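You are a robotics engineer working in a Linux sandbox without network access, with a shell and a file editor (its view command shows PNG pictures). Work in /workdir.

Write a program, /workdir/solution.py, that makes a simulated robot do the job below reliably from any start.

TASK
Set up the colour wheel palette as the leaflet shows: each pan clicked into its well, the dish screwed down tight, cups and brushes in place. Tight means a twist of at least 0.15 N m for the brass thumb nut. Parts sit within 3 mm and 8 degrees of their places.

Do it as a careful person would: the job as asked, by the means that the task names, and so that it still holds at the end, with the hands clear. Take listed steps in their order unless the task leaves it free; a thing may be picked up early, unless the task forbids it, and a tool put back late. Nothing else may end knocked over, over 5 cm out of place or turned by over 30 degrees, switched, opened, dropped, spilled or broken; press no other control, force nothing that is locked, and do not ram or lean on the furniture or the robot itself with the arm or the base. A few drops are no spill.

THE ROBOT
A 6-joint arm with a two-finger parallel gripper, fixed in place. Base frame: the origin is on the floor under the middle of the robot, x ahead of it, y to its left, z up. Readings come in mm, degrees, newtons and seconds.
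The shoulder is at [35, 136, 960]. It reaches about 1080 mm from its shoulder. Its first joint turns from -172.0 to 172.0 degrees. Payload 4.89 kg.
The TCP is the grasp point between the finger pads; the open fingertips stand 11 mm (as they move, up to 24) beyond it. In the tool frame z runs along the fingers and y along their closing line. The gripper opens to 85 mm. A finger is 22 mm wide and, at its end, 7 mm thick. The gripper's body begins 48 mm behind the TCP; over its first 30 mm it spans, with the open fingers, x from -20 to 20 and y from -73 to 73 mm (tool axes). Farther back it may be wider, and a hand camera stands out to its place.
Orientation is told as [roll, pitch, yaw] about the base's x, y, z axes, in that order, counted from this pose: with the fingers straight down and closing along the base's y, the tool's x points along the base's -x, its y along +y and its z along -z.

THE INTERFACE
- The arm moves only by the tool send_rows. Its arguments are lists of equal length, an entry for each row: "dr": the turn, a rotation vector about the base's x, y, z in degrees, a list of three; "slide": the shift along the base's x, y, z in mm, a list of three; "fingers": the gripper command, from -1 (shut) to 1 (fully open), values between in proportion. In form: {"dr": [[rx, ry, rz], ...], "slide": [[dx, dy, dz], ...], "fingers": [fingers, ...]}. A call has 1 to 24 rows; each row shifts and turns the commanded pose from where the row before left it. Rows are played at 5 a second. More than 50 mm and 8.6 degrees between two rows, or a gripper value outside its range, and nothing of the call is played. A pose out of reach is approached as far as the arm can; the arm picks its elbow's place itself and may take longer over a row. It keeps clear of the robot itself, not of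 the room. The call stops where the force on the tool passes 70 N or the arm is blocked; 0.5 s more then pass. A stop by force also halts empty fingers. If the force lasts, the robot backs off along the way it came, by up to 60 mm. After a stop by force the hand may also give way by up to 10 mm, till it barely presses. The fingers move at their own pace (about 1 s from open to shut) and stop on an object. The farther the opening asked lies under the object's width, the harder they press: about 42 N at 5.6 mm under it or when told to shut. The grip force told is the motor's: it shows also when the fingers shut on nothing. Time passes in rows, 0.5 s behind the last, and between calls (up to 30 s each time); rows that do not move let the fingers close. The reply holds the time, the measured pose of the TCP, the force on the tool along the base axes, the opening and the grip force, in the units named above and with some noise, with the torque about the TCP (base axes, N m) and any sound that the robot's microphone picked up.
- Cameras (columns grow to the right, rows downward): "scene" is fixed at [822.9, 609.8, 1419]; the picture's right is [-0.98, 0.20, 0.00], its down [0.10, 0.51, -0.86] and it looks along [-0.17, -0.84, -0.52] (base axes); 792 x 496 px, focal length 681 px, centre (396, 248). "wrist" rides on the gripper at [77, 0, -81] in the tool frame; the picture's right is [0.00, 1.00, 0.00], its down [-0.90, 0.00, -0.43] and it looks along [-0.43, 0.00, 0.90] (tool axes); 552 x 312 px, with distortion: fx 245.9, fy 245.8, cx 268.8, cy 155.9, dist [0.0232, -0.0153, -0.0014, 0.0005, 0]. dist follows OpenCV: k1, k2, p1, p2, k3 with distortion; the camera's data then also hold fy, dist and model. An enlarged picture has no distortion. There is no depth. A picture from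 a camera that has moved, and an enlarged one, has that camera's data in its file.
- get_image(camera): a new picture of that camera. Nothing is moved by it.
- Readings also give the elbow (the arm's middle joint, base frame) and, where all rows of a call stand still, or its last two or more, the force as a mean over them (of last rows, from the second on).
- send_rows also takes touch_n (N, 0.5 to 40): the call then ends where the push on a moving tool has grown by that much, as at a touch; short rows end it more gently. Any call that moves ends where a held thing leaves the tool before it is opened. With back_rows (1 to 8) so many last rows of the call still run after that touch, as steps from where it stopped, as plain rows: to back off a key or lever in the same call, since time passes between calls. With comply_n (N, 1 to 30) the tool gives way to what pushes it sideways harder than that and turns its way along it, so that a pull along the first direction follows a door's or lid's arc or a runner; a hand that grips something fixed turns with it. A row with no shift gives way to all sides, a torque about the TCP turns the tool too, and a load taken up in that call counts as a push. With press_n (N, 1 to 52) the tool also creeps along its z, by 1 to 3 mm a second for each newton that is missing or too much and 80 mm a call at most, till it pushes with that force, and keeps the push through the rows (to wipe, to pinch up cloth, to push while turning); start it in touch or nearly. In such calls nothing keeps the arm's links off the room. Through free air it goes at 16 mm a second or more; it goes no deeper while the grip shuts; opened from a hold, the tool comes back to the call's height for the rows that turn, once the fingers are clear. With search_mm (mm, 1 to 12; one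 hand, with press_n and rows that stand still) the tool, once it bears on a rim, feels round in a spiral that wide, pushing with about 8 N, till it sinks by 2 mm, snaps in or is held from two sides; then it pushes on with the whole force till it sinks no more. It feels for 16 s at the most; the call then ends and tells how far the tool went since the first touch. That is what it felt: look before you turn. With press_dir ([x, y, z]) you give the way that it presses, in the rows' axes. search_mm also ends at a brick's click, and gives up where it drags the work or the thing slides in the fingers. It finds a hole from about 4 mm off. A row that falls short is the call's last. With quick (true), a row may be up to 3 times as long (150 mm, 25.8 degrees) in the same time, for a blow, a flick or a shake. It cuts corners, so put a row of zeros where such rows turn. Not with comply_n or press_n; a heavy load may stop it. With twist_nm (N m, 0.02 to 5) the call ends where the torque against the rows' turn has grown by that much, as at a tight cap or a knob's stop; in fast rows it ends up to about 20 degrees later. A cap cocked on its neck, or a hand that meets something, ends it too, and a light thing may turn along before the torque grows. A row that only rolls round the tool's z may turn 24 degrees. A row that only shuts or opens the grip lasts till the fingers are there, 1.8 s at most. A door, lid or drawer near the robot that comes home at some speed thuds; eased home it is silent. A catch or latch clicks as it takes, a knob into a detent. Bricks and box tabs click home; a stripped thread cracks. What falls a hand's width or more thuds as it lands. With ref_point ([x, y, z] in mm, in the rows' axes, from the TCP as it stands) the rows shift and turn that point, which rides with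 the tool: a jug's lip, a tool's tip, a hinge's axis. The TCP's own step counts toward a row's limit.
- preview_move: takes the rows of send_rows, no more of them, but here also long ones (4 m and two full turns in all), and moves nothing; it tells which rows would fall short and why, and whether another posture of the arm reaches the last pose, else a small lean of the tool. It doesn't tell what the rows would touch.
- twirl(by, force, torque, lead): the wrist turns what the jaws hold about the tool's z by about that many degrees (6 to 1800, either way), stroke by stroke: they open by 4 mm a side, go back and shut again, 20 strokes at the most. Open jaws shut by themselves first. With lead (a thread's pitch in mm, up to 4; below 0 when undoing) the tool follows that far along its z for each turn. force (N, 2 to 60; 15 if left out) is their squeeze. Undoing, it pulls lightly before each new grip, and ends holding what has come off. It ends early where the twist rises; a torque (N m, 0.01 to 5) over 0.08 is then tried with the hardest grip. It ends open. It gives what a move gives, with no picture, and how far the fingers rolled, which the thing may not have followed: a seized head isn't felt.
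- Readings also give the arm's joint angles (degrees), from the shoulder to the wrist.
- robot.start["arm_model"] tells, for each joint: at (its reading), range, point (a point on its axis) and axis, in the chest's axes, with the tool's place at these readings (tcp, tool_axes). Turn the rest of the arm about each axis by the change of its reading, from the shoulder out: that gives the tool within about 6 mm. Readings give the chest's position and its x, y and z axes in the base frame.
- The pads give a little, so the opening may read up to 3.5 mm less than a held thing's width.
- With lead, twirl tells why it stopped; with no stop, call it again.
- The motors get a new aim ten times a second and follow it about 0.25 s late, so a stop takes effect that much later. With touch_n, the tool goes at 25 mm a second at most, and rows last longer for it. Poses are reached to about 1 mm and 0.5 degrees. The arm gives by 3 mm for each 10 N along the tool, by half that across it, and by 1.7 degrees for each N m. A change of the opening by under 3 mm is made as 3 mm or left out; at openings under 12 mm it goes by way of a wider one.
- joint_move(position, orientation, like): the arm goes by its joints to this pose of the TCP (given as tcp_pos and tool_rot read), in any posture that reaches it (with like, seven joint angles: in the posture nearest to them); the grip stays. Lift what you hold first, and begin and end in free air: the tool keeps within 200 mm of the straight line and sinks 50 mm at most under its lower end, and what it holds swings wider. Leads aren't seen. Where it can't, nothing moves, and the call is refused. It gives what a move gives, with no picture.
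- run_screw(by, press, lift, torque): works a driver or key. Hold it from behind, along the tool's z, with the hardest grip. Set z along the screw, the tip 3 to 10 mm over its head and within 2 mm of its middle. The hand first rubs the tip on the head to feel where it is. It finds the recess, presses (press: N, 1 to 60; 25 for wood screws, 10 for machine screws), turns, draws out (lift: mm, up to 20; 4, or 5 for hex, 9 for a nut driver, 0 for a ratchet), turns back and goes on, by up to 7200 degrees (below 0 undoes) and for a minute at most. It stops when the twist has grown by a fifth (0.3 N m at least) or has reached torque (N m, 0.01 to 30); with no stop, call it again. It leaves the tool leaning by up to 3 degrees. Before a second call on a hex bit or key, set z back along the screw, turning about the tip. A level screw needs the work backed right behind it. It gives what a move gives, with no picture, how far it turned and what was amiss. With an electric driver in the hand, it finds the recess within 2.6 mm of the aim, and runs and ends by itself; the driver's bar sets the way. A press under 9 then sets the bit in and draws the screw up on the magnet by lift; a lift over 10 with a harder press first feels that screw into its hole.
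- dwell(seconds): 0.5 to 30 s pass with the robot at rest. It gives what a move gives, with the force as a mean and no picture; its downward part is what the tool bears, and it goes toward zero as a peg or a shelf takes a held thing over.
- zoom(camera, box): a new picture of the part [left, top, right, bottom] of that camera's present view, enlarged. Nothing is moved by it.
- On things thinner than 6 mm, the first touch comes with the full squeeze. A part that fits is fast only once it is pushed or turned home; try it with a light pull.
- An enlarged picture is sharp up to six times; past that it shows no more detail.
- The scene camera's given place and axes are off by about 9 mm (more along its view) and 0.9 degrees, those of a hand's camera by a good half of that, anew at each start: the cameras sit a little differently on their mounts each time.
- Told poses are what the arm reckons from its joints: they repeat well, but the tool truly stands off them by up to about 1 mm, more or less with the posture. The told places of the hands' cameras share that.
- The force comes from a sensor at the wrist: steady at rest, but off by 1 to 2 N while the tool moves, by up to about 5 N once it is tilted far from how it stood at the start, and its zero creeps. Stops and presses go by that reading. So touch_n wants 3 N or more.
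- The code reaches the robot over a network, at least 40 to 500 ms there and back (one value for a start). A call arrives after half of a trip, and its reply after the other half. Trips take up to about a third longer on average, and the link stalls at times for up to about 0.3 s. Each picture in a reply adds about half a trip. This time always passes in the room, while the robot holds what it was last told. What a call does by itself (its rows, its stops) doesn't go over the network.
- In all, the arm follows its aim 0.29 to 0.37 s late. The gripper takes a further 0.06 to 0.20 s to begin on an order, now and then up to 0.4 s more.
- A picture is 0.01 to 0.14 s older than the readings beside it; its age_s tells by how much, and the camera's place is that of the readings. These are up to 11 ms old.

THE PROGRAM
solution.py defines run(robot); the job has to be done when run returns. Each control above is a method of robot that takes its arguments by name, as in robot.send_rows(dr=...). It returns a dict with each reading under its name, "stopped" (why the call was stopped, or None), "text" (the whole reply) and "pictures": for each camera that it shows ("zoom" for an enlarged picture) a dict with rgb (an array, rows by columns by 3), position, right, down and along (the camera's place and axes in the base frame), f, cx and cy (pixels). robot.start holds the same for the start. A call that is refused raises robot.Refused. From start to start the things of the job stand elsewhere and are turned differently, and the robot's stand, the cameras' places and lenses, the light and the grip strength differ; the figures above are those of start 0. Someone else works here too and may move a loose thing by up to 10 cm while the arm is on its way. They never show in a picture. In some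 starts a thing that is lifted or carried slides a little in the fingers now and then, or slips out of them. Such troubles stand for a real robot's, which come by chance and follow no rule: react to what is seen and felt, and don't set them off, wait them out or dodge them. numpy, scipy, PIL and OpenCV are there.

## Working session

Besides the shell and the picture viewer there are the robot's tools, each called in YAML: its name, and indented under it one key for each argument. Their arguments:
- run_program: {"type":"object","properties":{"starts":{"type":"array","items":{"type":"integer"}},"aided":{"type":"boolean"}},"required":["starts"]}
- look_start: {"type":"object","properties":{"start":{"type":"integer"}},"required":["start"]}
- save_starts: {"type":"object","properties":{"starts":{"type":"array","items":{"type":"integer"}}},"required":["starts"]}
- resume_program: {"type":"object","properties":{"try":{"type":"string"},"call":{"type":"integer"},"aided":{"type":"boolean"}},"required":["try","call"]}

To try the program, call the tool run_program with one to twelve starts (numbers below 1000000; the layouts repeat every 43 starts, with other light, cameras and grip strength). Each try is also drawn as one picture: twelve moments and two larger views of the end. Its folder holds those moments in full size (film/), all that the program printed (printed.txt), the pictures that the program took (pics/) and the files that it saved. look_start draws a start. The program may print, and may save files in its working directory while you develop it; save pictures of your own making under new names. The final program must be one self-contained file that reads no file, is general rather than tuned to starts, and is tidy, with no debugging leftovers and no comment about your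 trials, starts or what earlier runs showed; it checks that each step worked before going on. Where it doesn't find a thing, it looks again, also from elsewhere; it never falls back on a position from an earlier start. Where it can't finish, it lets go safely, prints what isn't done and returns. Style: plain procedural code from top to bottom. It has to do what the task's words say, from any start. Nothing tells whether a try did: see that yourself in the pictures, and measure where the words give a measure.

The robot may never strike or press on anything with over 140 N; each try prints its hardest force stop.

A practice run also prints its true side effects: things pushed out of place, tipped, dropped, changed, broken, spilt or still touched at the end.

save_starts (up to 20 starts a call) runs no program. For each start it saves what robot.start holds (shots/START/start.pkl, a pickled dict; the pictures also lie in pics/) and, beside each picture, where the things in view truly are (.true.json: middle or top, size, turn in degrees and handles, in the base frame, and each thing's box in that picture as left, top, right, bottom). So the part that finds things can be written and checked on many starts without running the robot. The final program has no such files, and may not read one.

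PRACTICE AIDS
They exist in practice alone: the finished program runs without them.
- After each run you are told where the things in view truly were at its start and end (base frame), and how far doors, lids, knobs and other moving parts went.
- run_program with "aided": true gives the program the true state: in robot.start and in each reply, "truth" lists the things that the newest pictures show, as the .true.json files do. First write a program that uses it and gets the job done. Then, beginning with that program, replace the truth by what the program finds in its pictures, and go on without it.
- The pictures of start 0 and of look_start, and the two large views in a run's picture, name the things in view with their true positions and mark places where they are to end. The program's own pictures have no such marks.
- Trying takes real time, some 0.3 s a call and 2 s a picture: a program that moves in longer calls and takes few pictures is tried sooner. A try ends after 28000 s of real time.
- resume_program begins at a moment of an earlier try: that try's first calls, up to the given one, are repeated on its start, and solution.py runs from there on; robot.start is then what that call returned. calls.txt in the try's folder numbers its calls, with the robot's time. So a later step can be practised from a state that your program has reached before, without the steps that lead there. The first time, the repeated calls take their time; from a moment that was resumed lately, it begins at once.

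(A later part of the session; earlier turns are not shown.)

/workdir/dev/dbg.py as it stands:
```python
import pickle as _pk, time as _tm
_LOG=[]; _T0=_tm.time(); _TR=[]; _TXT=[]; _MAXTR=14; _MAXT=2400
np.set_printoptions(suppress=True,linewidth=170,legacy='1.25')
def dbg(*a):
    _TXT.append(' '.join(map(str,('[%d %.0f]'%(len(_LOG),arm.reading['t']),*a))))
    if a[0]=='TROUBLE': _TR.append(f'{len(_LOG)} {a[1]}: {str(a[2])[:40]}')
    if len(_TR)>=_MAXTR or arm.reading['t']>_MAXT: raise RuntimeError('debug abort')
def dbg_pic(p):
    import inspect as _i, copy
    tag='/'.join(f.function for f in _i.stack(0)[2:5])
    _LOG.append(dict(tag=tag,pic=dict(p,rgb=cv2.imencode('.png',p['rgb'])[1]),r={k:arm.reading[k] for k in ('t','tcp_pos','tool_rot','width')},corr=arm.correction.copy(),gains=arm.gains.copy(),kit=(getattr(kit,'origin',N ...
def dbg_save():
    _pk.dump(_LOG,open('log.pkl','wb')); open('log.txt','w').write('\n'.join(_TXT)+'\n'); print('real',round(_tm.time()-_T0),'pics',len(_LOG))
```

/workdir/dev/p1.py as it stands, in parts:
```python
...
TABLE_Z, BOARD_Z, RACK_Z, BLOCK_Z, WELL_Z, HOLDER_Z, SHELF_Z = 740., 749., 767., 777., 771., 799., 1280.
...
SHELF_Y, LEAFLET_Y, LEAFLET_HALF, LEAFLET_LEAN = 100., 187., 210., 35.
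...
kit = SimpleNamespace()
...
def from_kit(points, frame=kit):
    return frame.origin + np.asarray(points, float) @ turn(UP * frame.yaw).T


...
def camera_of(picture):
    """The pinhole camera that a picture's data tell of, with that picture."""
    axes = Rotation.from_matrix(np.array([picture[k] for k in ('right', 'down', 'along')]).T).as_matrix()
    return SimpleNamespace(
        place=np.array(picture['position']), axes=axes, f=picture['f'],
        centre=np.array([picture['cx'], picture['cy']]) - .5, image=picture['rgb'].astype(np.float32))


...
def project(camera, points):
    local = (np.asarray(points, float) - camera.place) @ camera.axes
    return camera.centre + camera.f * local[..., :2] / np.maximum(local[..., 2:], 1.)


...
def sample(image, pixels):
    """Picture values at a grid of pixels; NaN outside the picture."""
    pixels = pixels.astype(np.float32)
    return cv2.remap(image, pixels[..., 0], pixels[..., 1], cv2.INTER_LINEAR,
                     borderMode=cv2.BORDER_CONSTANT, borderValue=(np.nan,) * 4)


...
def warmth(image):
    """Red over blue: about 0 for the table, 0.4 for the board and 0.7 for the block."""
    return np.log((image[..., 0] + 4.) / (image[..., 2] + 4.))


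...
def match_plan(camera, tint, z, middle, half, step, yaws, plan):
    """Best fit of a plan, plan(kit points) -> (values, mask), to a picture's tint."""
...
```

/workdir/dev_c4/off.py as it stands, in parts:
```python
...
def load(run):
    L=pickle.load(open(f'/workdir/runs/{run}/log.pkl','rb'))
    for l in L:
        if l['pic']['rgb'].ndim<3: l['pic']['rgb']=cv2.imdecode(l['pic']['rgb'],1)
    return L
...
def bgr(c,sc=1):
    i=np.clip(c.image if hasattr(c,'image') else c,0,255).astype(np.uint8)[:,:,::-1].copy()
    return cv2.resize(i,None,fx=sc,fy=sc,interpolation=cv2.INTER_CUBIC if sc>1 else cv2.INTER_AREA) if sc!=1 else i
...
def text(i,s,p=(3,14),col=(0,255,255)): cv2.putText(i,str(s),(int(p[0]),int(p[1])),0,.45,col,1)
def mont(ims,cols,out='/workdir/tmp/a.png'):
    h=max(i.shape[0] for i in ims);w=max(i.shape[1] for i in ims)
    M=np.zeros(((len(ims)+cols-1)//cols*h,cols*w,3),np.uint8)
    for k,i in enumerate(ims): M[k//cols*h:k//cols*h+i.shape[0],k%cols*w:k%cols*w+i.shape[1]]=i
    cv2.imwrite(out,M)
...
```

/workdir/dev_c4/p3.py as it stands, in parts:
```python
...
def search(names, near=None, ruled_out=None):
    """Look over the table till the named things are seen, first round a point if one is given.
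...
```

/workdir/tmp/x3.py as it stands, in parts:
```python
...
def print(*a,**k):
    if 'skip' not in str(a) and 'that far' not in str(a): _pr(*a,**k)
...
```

View /workdir/runs/021_start27/film.png

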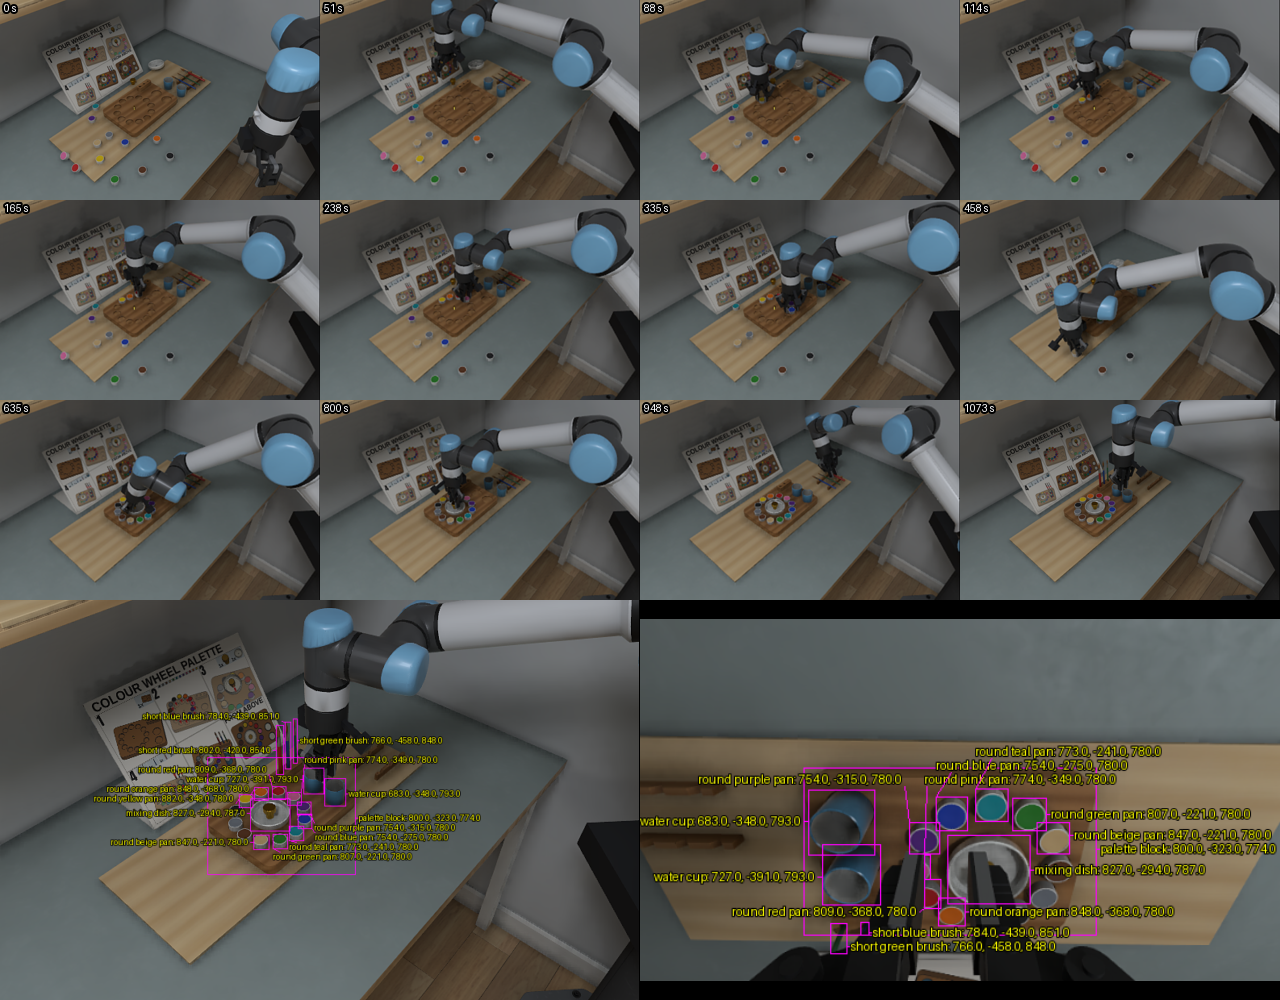

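```bash
cd /workdir && grep -h -o "heard: .*" runs/02[01]*/log.txt runs/019*/log.txt | sort | uniq -c; python3 - <<'E'
import glob,re,collections,numpy as np
d=collections.defaultdict(list)
for f in glob.glob('/workdir/runs/02[01]*/log.txt')+glob.glob('/workdir/runs/019*/log.txt'):
    for l in open(f):
        m=re.search(r'inspect .* sup (\S+)',l)
        if m: sup=float(m.group(1))
        m=re.search(r'pick (.*) lean (\S+)',l)
        if m: k=(m.group(1).split()[-1], m.group(2)=='0')
        m=re.search(r'still \[.*\] (\S+)',l)
        if m: d[k].append(round(float(m.group(1))/sup,2))
for k,v in d.items(): print(k,len(v),sorted(v)[:7])
E
ls shots | sort -n | tr '\n' ' '; cat > tmp/v8.py <<'E'
exec(open('/workdir/dev/off.py').read())
import json,os
ims=[]
for s in sorted(int(x) for x in os.listdir('/workdir/shots')):
    if s>30: continue
    st=pickle.load(open(f'/workdir/shots/{s}/start.pkl','rb')); c=camera_of(st['pictures']['scene'])
    tint = np.clip(warmth(cv2.GaussianBlur(c.image, (0, 0), 1.)), -.3, 1.3)
    _, kit.origin, kit.yaw = match_plan(c, tint, 758., (0., 0.), 1500., 6., range(-180, 180, 3), station_plan)
    u,v=np.meshgrid(np.arange(-240,240,2.2),np.arange(310,-20,-2.2)); a=np.radians(35)
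    P=from_kit(np.stack([u,LEAFLET_Y+v*np.sin(a),TABLE_Z+v*np.cos(a)],-1))
    i=np.nan_to_num(sample(c.image,project(c,P))); i=bgr(i*220/np.percentile(i,90)); text(i,s); ims.append(i)
mont(ims,7)
E
python3 tmp/v8.py
```

```text
    144 heard: snap']
      2 heard: thud']
('cup', True) 60 [0.6, 0.64, 0.93, 0.93, 0.94, 0.95, 0.97]
('brush', False) 140 [0.7, 0.74, 0.76, 0.77, 0.78, 0.79, 0.82]
('pan', True) 171 [0.08, 0.1, 0.26, 0.32, 0.76, 0.82, 0.83]
('pan', False) 48 [0.64, 0.75, 0.76, 0.78, 0.8, 0.81, 0.82]
('dish', True) 15 [0.6, 0.67, 0.69, 0.7, 0.71, 0.72, 0.73]
('nut', False) 11 [0.82, 0.99, 1.01, 1.04, 1.04, 1.05, 1.06]
('nut', True) 16 [0.95, 0.95, 0.97, 0.97, 0.98, 0.99, 0.99]
('dish', False) 2 [0.68, 0.77]
('cup', False) 5 [0.98, 1.02, 1.03, 1.05, 1.7]
0 1 2 3 4 5 6 7 8 9 10 11 12 13 14 15 16 17 18 19 20 21 22 23 24 25 26 27 28 29 30 
```

View /workdir/tmp/a.png

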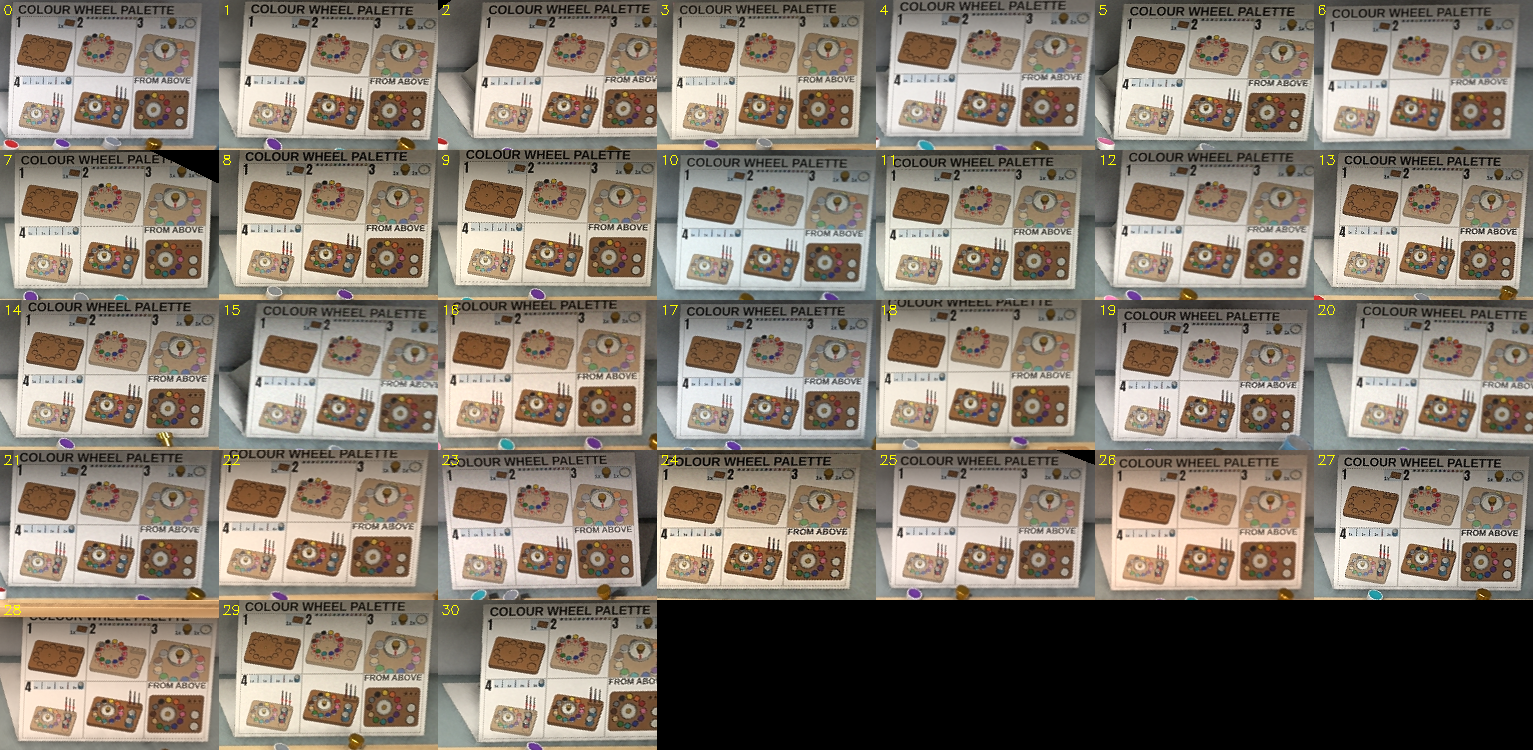

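```bash
cd /workdir && cat build.sh && wc -l dev/*.py && cat dev/p1.py
```

```text
cd /workdir; cat dev/p[0-9].py dev/dbg.py dev/main.py $@ > solution.py; python3 -m pyflakes solution.py 2>/dev/null | grep -v redefinition; python3 -c "import ast;ast.parse(open('solution.py').read())"
   55 dev/base0.py
   13 dev/dbg.py
   11 dev/e0.py
   27 dev/e1.py
   17 dev/e2.py
   18 dev/e3.py
   21 dev/e4.py
    4 dev/ed.py
    7 dev/main.py
   35 dev/off.py
    4 dev/only.py
  490 dev/p1.py
  320 dev/p2.py
  411 dev/p3.py
  479 dev/p4.py
   36 dev/v0.py
 1948 total
"""Set up the colour wheel palette: pans, dish, thumb nut, cups and brushes.

Lengths are in mm and angles in degrees. The kit's frame has its origin under
the middle of the block, x towards the cup wells and y towards the leaflet.
"""
from itertools import count
from types import SimpleNamespace

import cv2
import numpy as np
from scipy.ndimage import gaussian_filter1d
from scipy.optimize import least_squares, linear_sum_assignment
from scipy.spatial.transform import Rotation

# The kit and the station, in the kit's frame; boxes are (x0, x1, y0, y1).
TABLE_Z, BOARD_Z, RACK_Z, BLOCK_Z, WELL_Z, HOLDER_Z, SHELF_Z = 740., 749., 767., 777., 771., 799., 1280.
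TABLE = (-600., 600., -400., 400.)
BOARD = (-369., 369., -130., 155.)
RACK = ((240., 356., -84., -76.), (240., 356., -19., -11.))
NOTCHES, NOTCH_Y, NOTCH_Z = {'red brush': 334., 'blue brush': 258., 'green brush': 296.}, -12.5, 761.5
BLOCK = (-142., 142., -102., 102.)
HOLDER = (55., 133., 57., 83.)
SHELF_Y, LEAFLET_Y, LEAFLET_HALF, LEAFLET_LEAN = 100., 187., 210., 35.
WOOD = np.array([1., .715, .475])
STUD, STUD_Z, PITCH, WHEEL_RADIUS = (-40., 0.), 794.5, 1.25, 76.

# The paints as the leaflet orders them, clockwise from the top, as shares of white.
PAINTS = {
    'yellow pan': (1.01, .89, .20), 'orange pan': (.98, .54, .21), 'red pan': (.81, .21, .21),
    'pink pan': (.97, .56, .78), 'purple pan': (.43, .24, .63), 'blue pan': (.22, .34, .80),
    'teal pan': (.19, .68, .74), 'green pan': (.27, .61, .27), 'beige pan': (.93, .81, .63),
    'brown pan': (.48, .32, .24), 'grey pan': (.56, .59, .63), 'black pan': (.22, .22, .23)}
CUPS = ('rear cup', 'front cup')
BRUSHES = {'red brush': 5., 'blue brush': 4., 'green brush': 3.}

# Where the middle of each thing's top belongs; a brush's top is that of its handle.
HOMES = {name: (STUD[0] + WHEEL_RADIUS * np.sin(i * np.pi / 6), STUD[1] + WHEEL_RADIUS * np.cos(i * np.pi / 6), 788.)
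         for i, name in enumerate(PAINTS)}
HOMES.update({
    'dish': (*STUD, 797.), 'nut': (*STUD, 809.), 'rear cup': (100., -4., 816.), 'front cup': (100., -66., 816.),
    'red brush': (68., 70., 877.), 'blue brush': (94., 70., 877.), 'green brush': (120., 70., 877.)})

# Weights of red, green and blue whose sum is positive for a brush's handle and negative for all round it.
HUES = {'red brush': (1., -1.85, 0.), 'blue brush': (0., -1.45, 1.), 'green brush': (-1.25, 1., 0.)}

# A thing is measured by the circle of radius edge on its top, which may be off by slack, or else by
# the silhouette of its convex parts, each a list of (depth under the top, radius).
SHAPES = {
    'pan': SimpleNamespace(radius=15., height=17., above=0., edge=13.7, slack=.4, parts=([(0., 15.), (17., 15.)],)),
    'dish': SimpleNamespace(radius=43., height=20., above=0., edge=41.3, slack=.7, parts=([(0., 43.), (20., 43.)],)),
    'cup': SimpleNamespace(radius=23., height=45., above=0., edge=21., slack=.6, parts=([(0., 23.), (45., 23.)],)),
    'nut': SimpleNamespace(radius=14., height=27., above=0., edge=None,
                           parts=([(0., 13.5), (11.5, 13.6)], [(11.5, 9.), (27., 9.)])),
    **{name: SimpleNamespace(radius=r, height=100., above=25. + 6. * r, edge=None,
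                             parts=([(0., r), (97., r), (100., .55 * r)],)) for name, r in BRUSHES.items()}}

# How each kind is taken. A grip is (depth, x, y, back, cost): the point of the thing's axis at that depth
# under its top comes to x and y of the tool, back mm behind the fingertips. leans are the angles that the
# tool may make with the axis, direct those with which the thing can go straight to its place.
# Put down with a tilt of up to rights, it falls back upright; toppled, it has the tilt lying.
GRASPS = {
    'pan': SimpleNamespace(
        openings=(44., 37.), width=30., release=39., direct=(0,), leans=range(-140, 141, 10), rights=36., lying=90.,
        grips=((4., 0., 0., 5., 0.), (2., 0., 0., 5., 6.), (8.5, 0., 0., 7., 40.), (12.5, 0., 0., 4., 45.))),
    'dish': SimpleNamespace(
        openings=(20., 14.), width=5., release=17., direct=range(-30, 31, 10), leans=range(-50, 51, 10), rights=20., lying=0.,
        grips=[(d, 0., y, 5., 8. - 2. * d) for d in (4., 2., 0.) for y in (-40., 40.)]),
    'nut': SimpleNamespace(
        openings=(42., 35.), width=28., release=40., direct=(0,), leans=range(-140, 141, 10), rights=8., lying=72.,
        grips=[(6., 0., 0., 5., 0.)] + [(d, x, 0., 4., d + 3.) for d in (7., 9.) for x in (-5., 5.)]),
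    'cup': SimpleNamespace(
        openings=(61., 53.), width=46., release=57., direct=range(-20, 21, 10), leans=range(-140, 141, 10), rights=22.,
        lying=90., grips=((14., 0., 0., 6., 0.), (8., 0., 0., 6., 8.), (30., 0., 0., 6., 30.))),
    **{name: SimpleNamespace(
        openings=(24., 2. * r + 6.5), width=2. * r, release=18., direct=(60, 70, 80), leans=range(-110, 111, 10),
        grips=[(d, 0., 0., b, abs(d - 31.) / 2 + 3. * (8. - b) + 25. * (d > 55.))
               for d in (31., 24., 40., 50., 12., 65., 78., 90.) for b in (8., 5., 2.)])
       for name, r in BRUSHES.items()}}

# The arm and the hand.
UP = np.array([0., 0., 1.])
FINGERS_DOWN = np.diag([-1., 1., -1.])
WRIST_TO_TCP, WRIST_LINK, WRIST_SIDE, ARM_LINK, ARM_REACH, ARM_RADIUS = 242., 100., 134., 409., 803., 70.
CAMERA_PLACE = np.array([77., 0., -80.7])
CAMERA_AXES = np.array([[0., -.9028, -.4301], [1., 0., 0.], [0., -.4301, .9028]])
CLEAR_Z, TIGHT = 806., .25

arm = SimpleNamespace()
kit = SimpleNamespace()
station = SimpleNamespace()
things = {}
unsure = {}
done = set()
numbers = count()


class Trouble(Exception):
    """A step can't be carried on as planned."""


class Hemmed(Trouble):
    """Other things leave the hand no way to a thing."""


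# ---------------------------------------------------------------- geometry

def unit(v):
    return v / np.linalg.norm(v, axis=-1, keepdims=True)


def turn(vector):
    """Rotation matrix of a rotation vector."""
    return Rotation.from_rotvec(np.array(vector, float), degrees=True).as_matrix()


def turn_of(matrix):
    """Rotation vector of a rotation matrix."""
    return Rotation.from_matrix(matrix).as_rotvec(degrees=True)


def angle_between(a, b):
    return np.degrees(np.arctan2(np.linalg.norm(np.cross(a, b)), np.dot(a, b)))


def swing(a, b):
    """The shortest rotation that takes direction a to direction b."""
    axis = np.cross(a, b)
    if np.linalg.norm(axis) < 1e-9:
        axis = np.cross(a, [.6, .8, 0.])
    return turn(unit(axis) * angle_between(a, b))


def wrap(angle):
    return (angle + 180.) % 360. - 180.


def level(angle):
    """The level unit vector with this bearing."""
    return np.array([np.cos(np.radians(angle)), np.sin(np.radians(angle)), 0.])


def bearing(v):
    return np.degrees(np.arctan2(v[1], v[0]))


def gap(a, b):
    """Level distance between two points."""
    return np.hypot(a[0] - b[0], a[1] - b[1])


def from_kit(points, frame=kit):
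    return frame.origin + np.asarray(points, float) @ turn(UP * frame.yaw).T


def to_kit(points, frame=kit):
    return (np.asarray(points, float) - frame.origin) @ turn(UP * frame.yaw)


def corner_distance(a, b):
    """Signed distance from a corner's region, given those from its two square faces."""
    return np.hypot(np.maximum(a, 0.), np.maximum(b, 0.)) + np.minimum(np.maximum(a, b), 0.)


def box_distance(points, box):
    """Signed level distance of kit-frame points from a box (x0, x1, y0, y1)."""
    return corner_distance(np.maximum(box[0] - points[..., 0], points[..., 0] - box[1]),
                           np.maximum(box[2] - points[..., 1], points[..., 1] - box[3]))


def floor_under(point):
    """The height of the block, the board or the table, whichever lies under a point."""
    if box_distance(to_kit(point), BLOCK) < 0.:
        return BLOCK_Z
    return BOARD_Z if box_distance(to_kit(point, station), BOARD) < 0. else TABLE_Z


def leaflet_distance(points):
    """Signed distance of kit-frame points from the leaflet and the room behind it."""
    lean = np.radians(LEAFLET_LEAN)
    before = (LEAFLET_Y - points[..., 1]) * np.cos(lean) + (points[..., 2] - TABLE_Z) * np.sin(lean)
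    return corner_distance(before, abs(points[..., 0]) - LEAFLET_HALF)


def wall_distance(points):
    """Distance of kit-frame points from the two walls and from the shelf with its brackets."""
    x, y, z = np.moveaxis(points, -1, 0)
    shelf = corner_distance(SHELF_Y - y, SHELF_Z - z - .6 * np.maximum(y - SHELF_Y - 50., 0.))
    return np.minimum(np.minimum(TABLE[1] - x, TABLE[3] - y), shelf)


# ------------------------------------------------------------------ motion

def hand_axes(heading, tilt=0.):
    """Tool axes with the camera looking along heading and the fingers tilted that way."""
    return turn(UP * heading) @ turn([0., -tilt, 0.]) @ FINGERS_DOWN


def hand_pose():
    reading = arm.reading
    axes = Rotation.from_euler('xyz', reading['tool_rot'], degrees=True).as_matrix()
    return np.array(reading['tcp_pos']) + arm.offset, axes @ FINGERS_DOWN


def posture(place, axes):
    """The arm at a tool pose: its stretch, its last joint's angle, the sine of its wrist's bend, and its room."""
    wrist = place - WRIST_TO_TCP * axes[:, 2] - arm.shoulder
    first = bearing(wrist) - np.degrees(np.arcsin(min(1., WRIST_SIDE / np.hypot(*wrist[:2]))))
    side = level(first + 90.)
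    bend = np.cross(axes[:, 2], side)
    outward = unit(bend + 1e-9)
    forearm = wrist - WRIST_LINK * outward - WRIST_SIDE * side
    stretch = np.linalg.norm(forearm)
    elbow = forearm / 2 + np.cross(forearm, side) * np.sqrt(max((ARM_LINK / stretch) ** 2 - .25, 0.))
    joints = np.r_[[wrist, forearm + WRIST_SIDE * side], np.linspace(forearm, elbow, 5)]
    return SimpleNamespace(
        stretch=stretch, roll=np.degrees(np.arctan2(outward @ axes[:, 1], -outward @ axes[:, 0])),
        bend=np.linalg.norm(bend), room=wall_distance(to_kit(arm.shoulder + joints, station)).min() - ARM_RADIUS)


def reachable(place, axes):
    held = posture(place, axes)
    return 230. < held.stretch < ARM_REACH and abs(held.roll) < 166. and held.bend > .45 and held.room > 15.


def send(turns, slides, **options):
    """Play rows, and tell why they were stopped, if they were."""
    for i in range(0, len(turns), 24):
        part = slice(i, i + 24)
        arm.reading = arm.robot.send_rows(
            dr=np.array(turns[part], float).tolist(), slide=np.array(slides[part], float).tolist(),
            fingers=[arm.opening / 42.5 - 1.] * len(turns[part]), **options)
        if 'snap' in arm.reading['text'] or 'click' in arm.reading['text']:
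            arm.clicked = True
        if 'heard' in arm.reading['text']: dbg([l for l in arm.reading['text'].split('\n') if 'heard' in l])  #dbg
        if arm.reading['stopped']:
            dbg('STOP', arm.reading['stopped'][:70], arm.reading['tcp_pos'])  #dbg
            break
    return arm.reading['stopped']


def path_between(start, end, step):
    """Poses along a straight line, rolling the way that the last joint allows."""
    ends = []
    for place, axes in (start, end):
        lean = swing(-UP, axes[:, 2])
        heading = bearing(-(lean.T @ axes)[:, 0])
        ahead = bearing(place - arm.shoulder) - posture(place, axes).roll
        ends.append(np.r_[place, turn_of(lean), ahead + wrap(heading - ahead)])
    change = ends[1] - ends[0]
    rows = int(max(np.linalg.norm(change[:3]) / step, (np.linalg.norm(change[3:6]) + abs(change[6])) / 8.3)) + 1
    return [(b[:3], turn(b[3:6]) @ hand_axes(b[6])) for b in np.linspace(ends[0], ends[1], rows + 1)]


def follow(poses, rest=0, **options):
    """Go through poses, the first being the present one, and tell why that was stopped, if it was."""
    turns = [turn_of(b[1] @ a[1].T) for a, b in zip(poses, poses[1:])]
    slides = [b[0] - a[0] for a, b in zip(poses, poses[1:])]
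    return send(turns + [np.zeros(3)] * rest, slides + [np.zeros(3)] * rest, **options)


def move(place, axes, step=40., rest=0, **options):
    return follow(path_between(hand_pose(), (place, axes), step), rest, **options)


def shift(vector, step=40., rest=0, **options):
    """Shift the commanded pose, and tell why the move was stopped, if it was."""
    rows = int(np.linalg.norm(vector) / step) + 1
    slides = [np.array(vector, float) / rows] * rows + [np.zeros(3)] * rest
    return send(np.zeros((len(slides), 3)), slides, **options)


def settle(place, axes, tolerance=.6):
    """Make up for what the joints' friction leaves of a move."""
    for _ in range(3):
        now, now_axes = hand_pose()
        if np.linalg.norm((place - now) * [1., 1., .6]) < tolerance and np.linalg.norm(turn_of(axes @ now_axes.T)) < .7:
            return
        dbg('    settle', (place - now).round(1), turn_of(axes @ now_axes.T).round(1))  #dbg
        move(now + .7 * (place - now), axes, rest=1)


def set_opening(width):
    arm.opening = width
    send(np.zeros((1, 3)), np.zeros((1, 3)))
    return arm.reading['width']


def fingertip(width):
    """How far the fingertips stand beyond the TCP at this opening."""
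    return 24. - 57.15 * (.995 - np.sqrt(1. - (width / 114.3 - .1) ** 2))


# ----------------------------------------------------------------- cameras

def camera_of(picture):
    """The pinhole camera that a picture's data tell of, with that picture."""
    axes = Rotation.from_matrix(np.array([picture[k] for k in ('right', 'down', 'along')]).T).as_matrix()
    return SimpleNamespace(
        place=np.array(picture['position']), axes=axes, f=picture['f'],
        centre=np.array([picture['cx'], picture['cy']]) - .5, image=picture['rgb'].astype(np.float32))


def corrected(camera, correction):
    """The camera after a shift and a turn in its own axes."""
    place, axes = camera.place + camera.axes @ correction[:3], camera.axes @ turn(correction[3:])
    return SimpleNamespace(**dict(vars(camera), place=place, axes=axes, told=camera))


def project(camera, points):
    local = (np.asarray(points, float) - camera.place) @ camera.axes
    return camera.centre + camera.f * local[..., :2] / np.maximum(local[..., 2:], 1.)


def rays(camera, pixels):
    flat = (np.asarray(pixels, float) - camera.centre) / camera.f
    return unit(np.concatenate([flat, np.ones_like(flat[..., :1])], -1) @ camera.axes.T)


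def on_plane(camera, pixels, point, normal=UP):
    """Where the pixels' rays meet a plane."""
    directions = rays(camera, pixels)
    return camera.place + directions * ((point - camera.place) @ normal / (directions @ normal))[..., None]


def sample(image, pixels):
    """Picture values at a grid of pixels; NaN outside the picture."""
    pixels = pixels.astype(np.float32)
    return cv2.remap(image, pixels[..., 0], pixels[..., 1], cv2.INTER_LINEAR,
                     borderMode=cv2.BORDER_CONSTANT, borderValue=(np.nan,) * 4)


def wrist_camera(place, axes):
    """The whole view of the wrist camera at a tool pose, without a picture."""
    lens = arm.robot.start['pictures']['wrist']
    told = SimpleNamespace(place=place + axes @ CAMERA_PLACE, axes=axes @ CAMERA_AXES, f=lens['f'],
                           centre=np.array([lens['cx'], lens['cy']]), size=np.array(lens['rgb'].shape[1::-1]))
    return corrected(told, arm.correction)


def snap(point=None, span=None, pixel=None, zoom=1.):
    """An enlarged wrist picture, round a pixel, or span high round a point."""
    view = wrist_camera(*hand_pose())
    if point is not None:
        pixel = project(view, point)
        depth = (point - view.place) @ view.axes[:, 2]
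        zoom = np.clip(view.size[1] * depth / (view.f * span), 1., 6.)
    half = view.size / zoom / 2
    middle = np.clip(view.size / 2 if pixel is None else pixel, half, view.size - half)
    box = [int(round(v)) for v in (*(middle - half), *(middle + half))]
    picture = arm.robot.zoom(camera='wrist', box=box)['pictures']['zoom']
    dbg_pic(picture)  #dbg
    told = camera_of(picture)
    offset = told.place - told.axes @ CAMERA_AXES.T @ CAMERA_PLACE - arm.reading['tcp_pos']
    if np.linalg.norm(offset) < 2.:
        arm.offset = offset
    told.image *= arm.gains
    return corrected(told, arm.correction)


def warmth(image):
    """Red over blue: about 0 for the table, 0.4 for the board and 0.7 for the block."""
    return np.log((image[..., 0] + 4.) / (image[..., 2] + 4.))


def redness(image):
    """Red over green: about -0.05 for the table, 0.15 for the board and 0.33 for the block."""
    return np.log((image[..., 0] + 4.) / (image[..., 1] + 4.))


def peaks(strength, positions):
    """Position and height of the highest peak in each row; height 0 where there is none."""
    usable = np.isfinite(strength).all(1)
    strength = np.nan_to_num(strength)
    at = strength.argmax(1)
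    usable &= (at > 0) & (at < strength.shape[1] - 1)
    height = strength.max(1)
    near = abs(np.arange(strength.shape[1]) - at[:, None]) <= 6
    weight = np.maximum(strength - .5 * height[:, None], 0.) * near + 1e-9 * near
    return (weight * positions).sum(1) / weight.sum(1), height * usable


# --------------------------------------------------------------- the block

def match_plan(camera, tint, z, middle, half, step, yaws, plan):
    """Best fit of a plan, plan(kit points) -> (values, mask), to a picture's tint."""
    grid = np.arange(-half, half, step)
    points = np.stack(np.meshgrid(grid + middle[0], grid + middle[1], [z]), -1)[:, :, 0]
    top = np.nan_to_num(sample(tint, project(camera, points)))
    reach = np.arange(-70, 71) * step
    patch = np.stack(np.meshgrid(reach, reach, [0.]), -1)[:, :, 0]
    best = (-1., None, None)
    for yaw in yaws:
        values, mask = plan(patch @ turn(UP * yaw))
        values = (values - values[mask].mean()) * mask
        fit, total, squares = (cv2.filter2D(a, -1, k.astype(np.float32), borderType=cv2.BORDER_CONSTANT)
                               for a, k in ((top, values), (top, mask), (top * top, mask)))
        spread = np.maximum(squares - total ** 2 / mask.sum(), 0.) + .005 * mask.sum()
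        score = fit / np.sqrt(spread * (values ** 2).sum())
        score[points @ level(yaw + 90.) < 200.] = -1.
        at = np.unravel_index(score.argmax(), score.shape)
        if score[at] > best[0]:
            best = (score[at], points[at] * [1., 1., 0.], yaw)
    return best


def station_plan(points):
    values = .6 * (box_distance(points, BOARD) < 0) + .4 * (box_distance(points, BLOCK) < 5)
    return values, box_distance(points, (-410., 410., -200., 175.)) < 0


def block_plan(points):
    return 1. * (box_distance(points, BLOCK) < 0), abs(box_distance(points, BLOCK)) < 22.


def outline_edges(camera, search):
    """Pixels on the four sides of the block's top, and for each the number of its side."""
    pixels, sides = [np.zeros((0, 2))], [np.zeros(0, int)]
    across = np.arange(-search - 3., search + 3.01, .25)
    eye = to_kit(camera.place)
    for side, limit in enumerate(BLOCK):
        axis = side // 2
        if eye[axis] * np.sign(limit) > abs(limit):
            continue
        local = np.full((300, len(across), 3), BLOCK_Z)
        local[..., axis] = limit + across
        local[..., 1 - axis] = np.linspace(-1, 1, 300)[:, None] * (BLOCK[3 - 2 * axis] - 24.)
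        strip = sample(camera.image, project(camera, from_kit(local))).reshape(30, 10, -1, 3).mean(1) + 1.
        slope = gaussian_filter1d(strip, 2, axis=1, order=1)
        shading = (slope * unit(strip)).sum(2, keepdims=True) * unit(strip)
        red = gaussian_filter1d(redness(strip), 3, axis=1)
        before, after = (red[:, :-24], red[:, 24:])[::int(np.sign(limit))]
        strength = np.linalg.norm(slope - .75 * shading, axis=2)[:, 12:-12]
        at, height = peaks(strength * (before > .2) * (after < .27) * (before - after > .06), across[12:-12])
        good = height > .25
        local = local[:, 0].reshape(30, 10, 3).mean(1)
        local[:, axis] = limit + at
        pixels.append(project(camera, from_kit(local[good])))
        sides.append(np.full(good.sum(), side))
    return np.concatenate(pixels), np.concatenate(sides)


def fit_block(views, calibrate=False, searches=(16., 8., 4., 2.)):
    """Fit the block's pose, and on request the camera's mounting, to the block's outline."""
    cameras = [view.told for view in views]
    free = [0, 1, 3, 4, 5, 6, 7, 8, 9] if calibrate else [0, 1, 3]
    state = np.r_[kit.origin, kit.yaw, arm.correction]
    before = state.copy()

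    def misses(values):
        state[free] = values
        out = []
        for told, (pixels, sides) in zip(cameras, edges):
            local = (on_plane(corrected(told, state[4:]), pixels, UP * BLOCK_Z) - state[:3]) @ turn(UP * state[3])
            out.append(local[np.arange(len(sides)), sides // 2] - np.array(BLOCK)[sides])
        return np.concatenate(out)

    for search in searches:
        edges = [outline_edges(corrected(c, arm.correction), search) for c in cameras]
        sides = np.concatenate([s for _, s in edges])
        if len(sides) < 20:
            close = np.zeros(len(sides), bool)
            break
        fit = least_squares(misses, state[free], loss='cauchy', f_scale=search / 8.)
        close = abs(misses(fit.x)) < .6
        kit.origin, kit.yaw, arm.correction = state[:3].copy(), state[3], state[4:].copy()
    dbg('block', state.round(2), 'inl', close.sum(), len(close))  #dbg
    if close.sum() > .55 * len(close) and min((close & (sides // 2 == axis)).sum() for axis in (0, 1)) > 15:
        return True
    kit.origin, kit.yaw, arm.correction = before[:3], before[3], before[4:]
    return False


def match_block(view):
    """Place the block roughly from one wide wrist picture."""
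    tint = np.clip((redness(cv2.GaussianBlur(view.image, (0, 0), 1.)) - .19) / .08, 0., 1.)
    score, origin, yaw = match_plan(view, tint, BLOCK_Z, kit.origin, 280., 2.5, kit.yaw + np.arange(-20., 20.1, 2.),
                                    block_plan)
    dbg('match', score, origin, yaw)  #dbg
    if score > .35:
        kit.origin, kit.yaw = origin, yaw
    return score > .35


def balance_colours(view):
    """Set the wrist camera's colour gains by the block's wood."""
    patch = np.stack(np.meshgrid(np.arange(-70., 70., 3.), np.arange(-50., 50., 3.), [BLOCK_Z]), -1)[:, :, 0]
    gains = WOOD / np.nanmedian(sample(view.image, project(view, from_kit(patch))), axis=(0, 1))
    gains = np.clip(gains / gains[1], .85, 1.18)
    arm.gains = arm.gains * gains
    view.image *= gains
```

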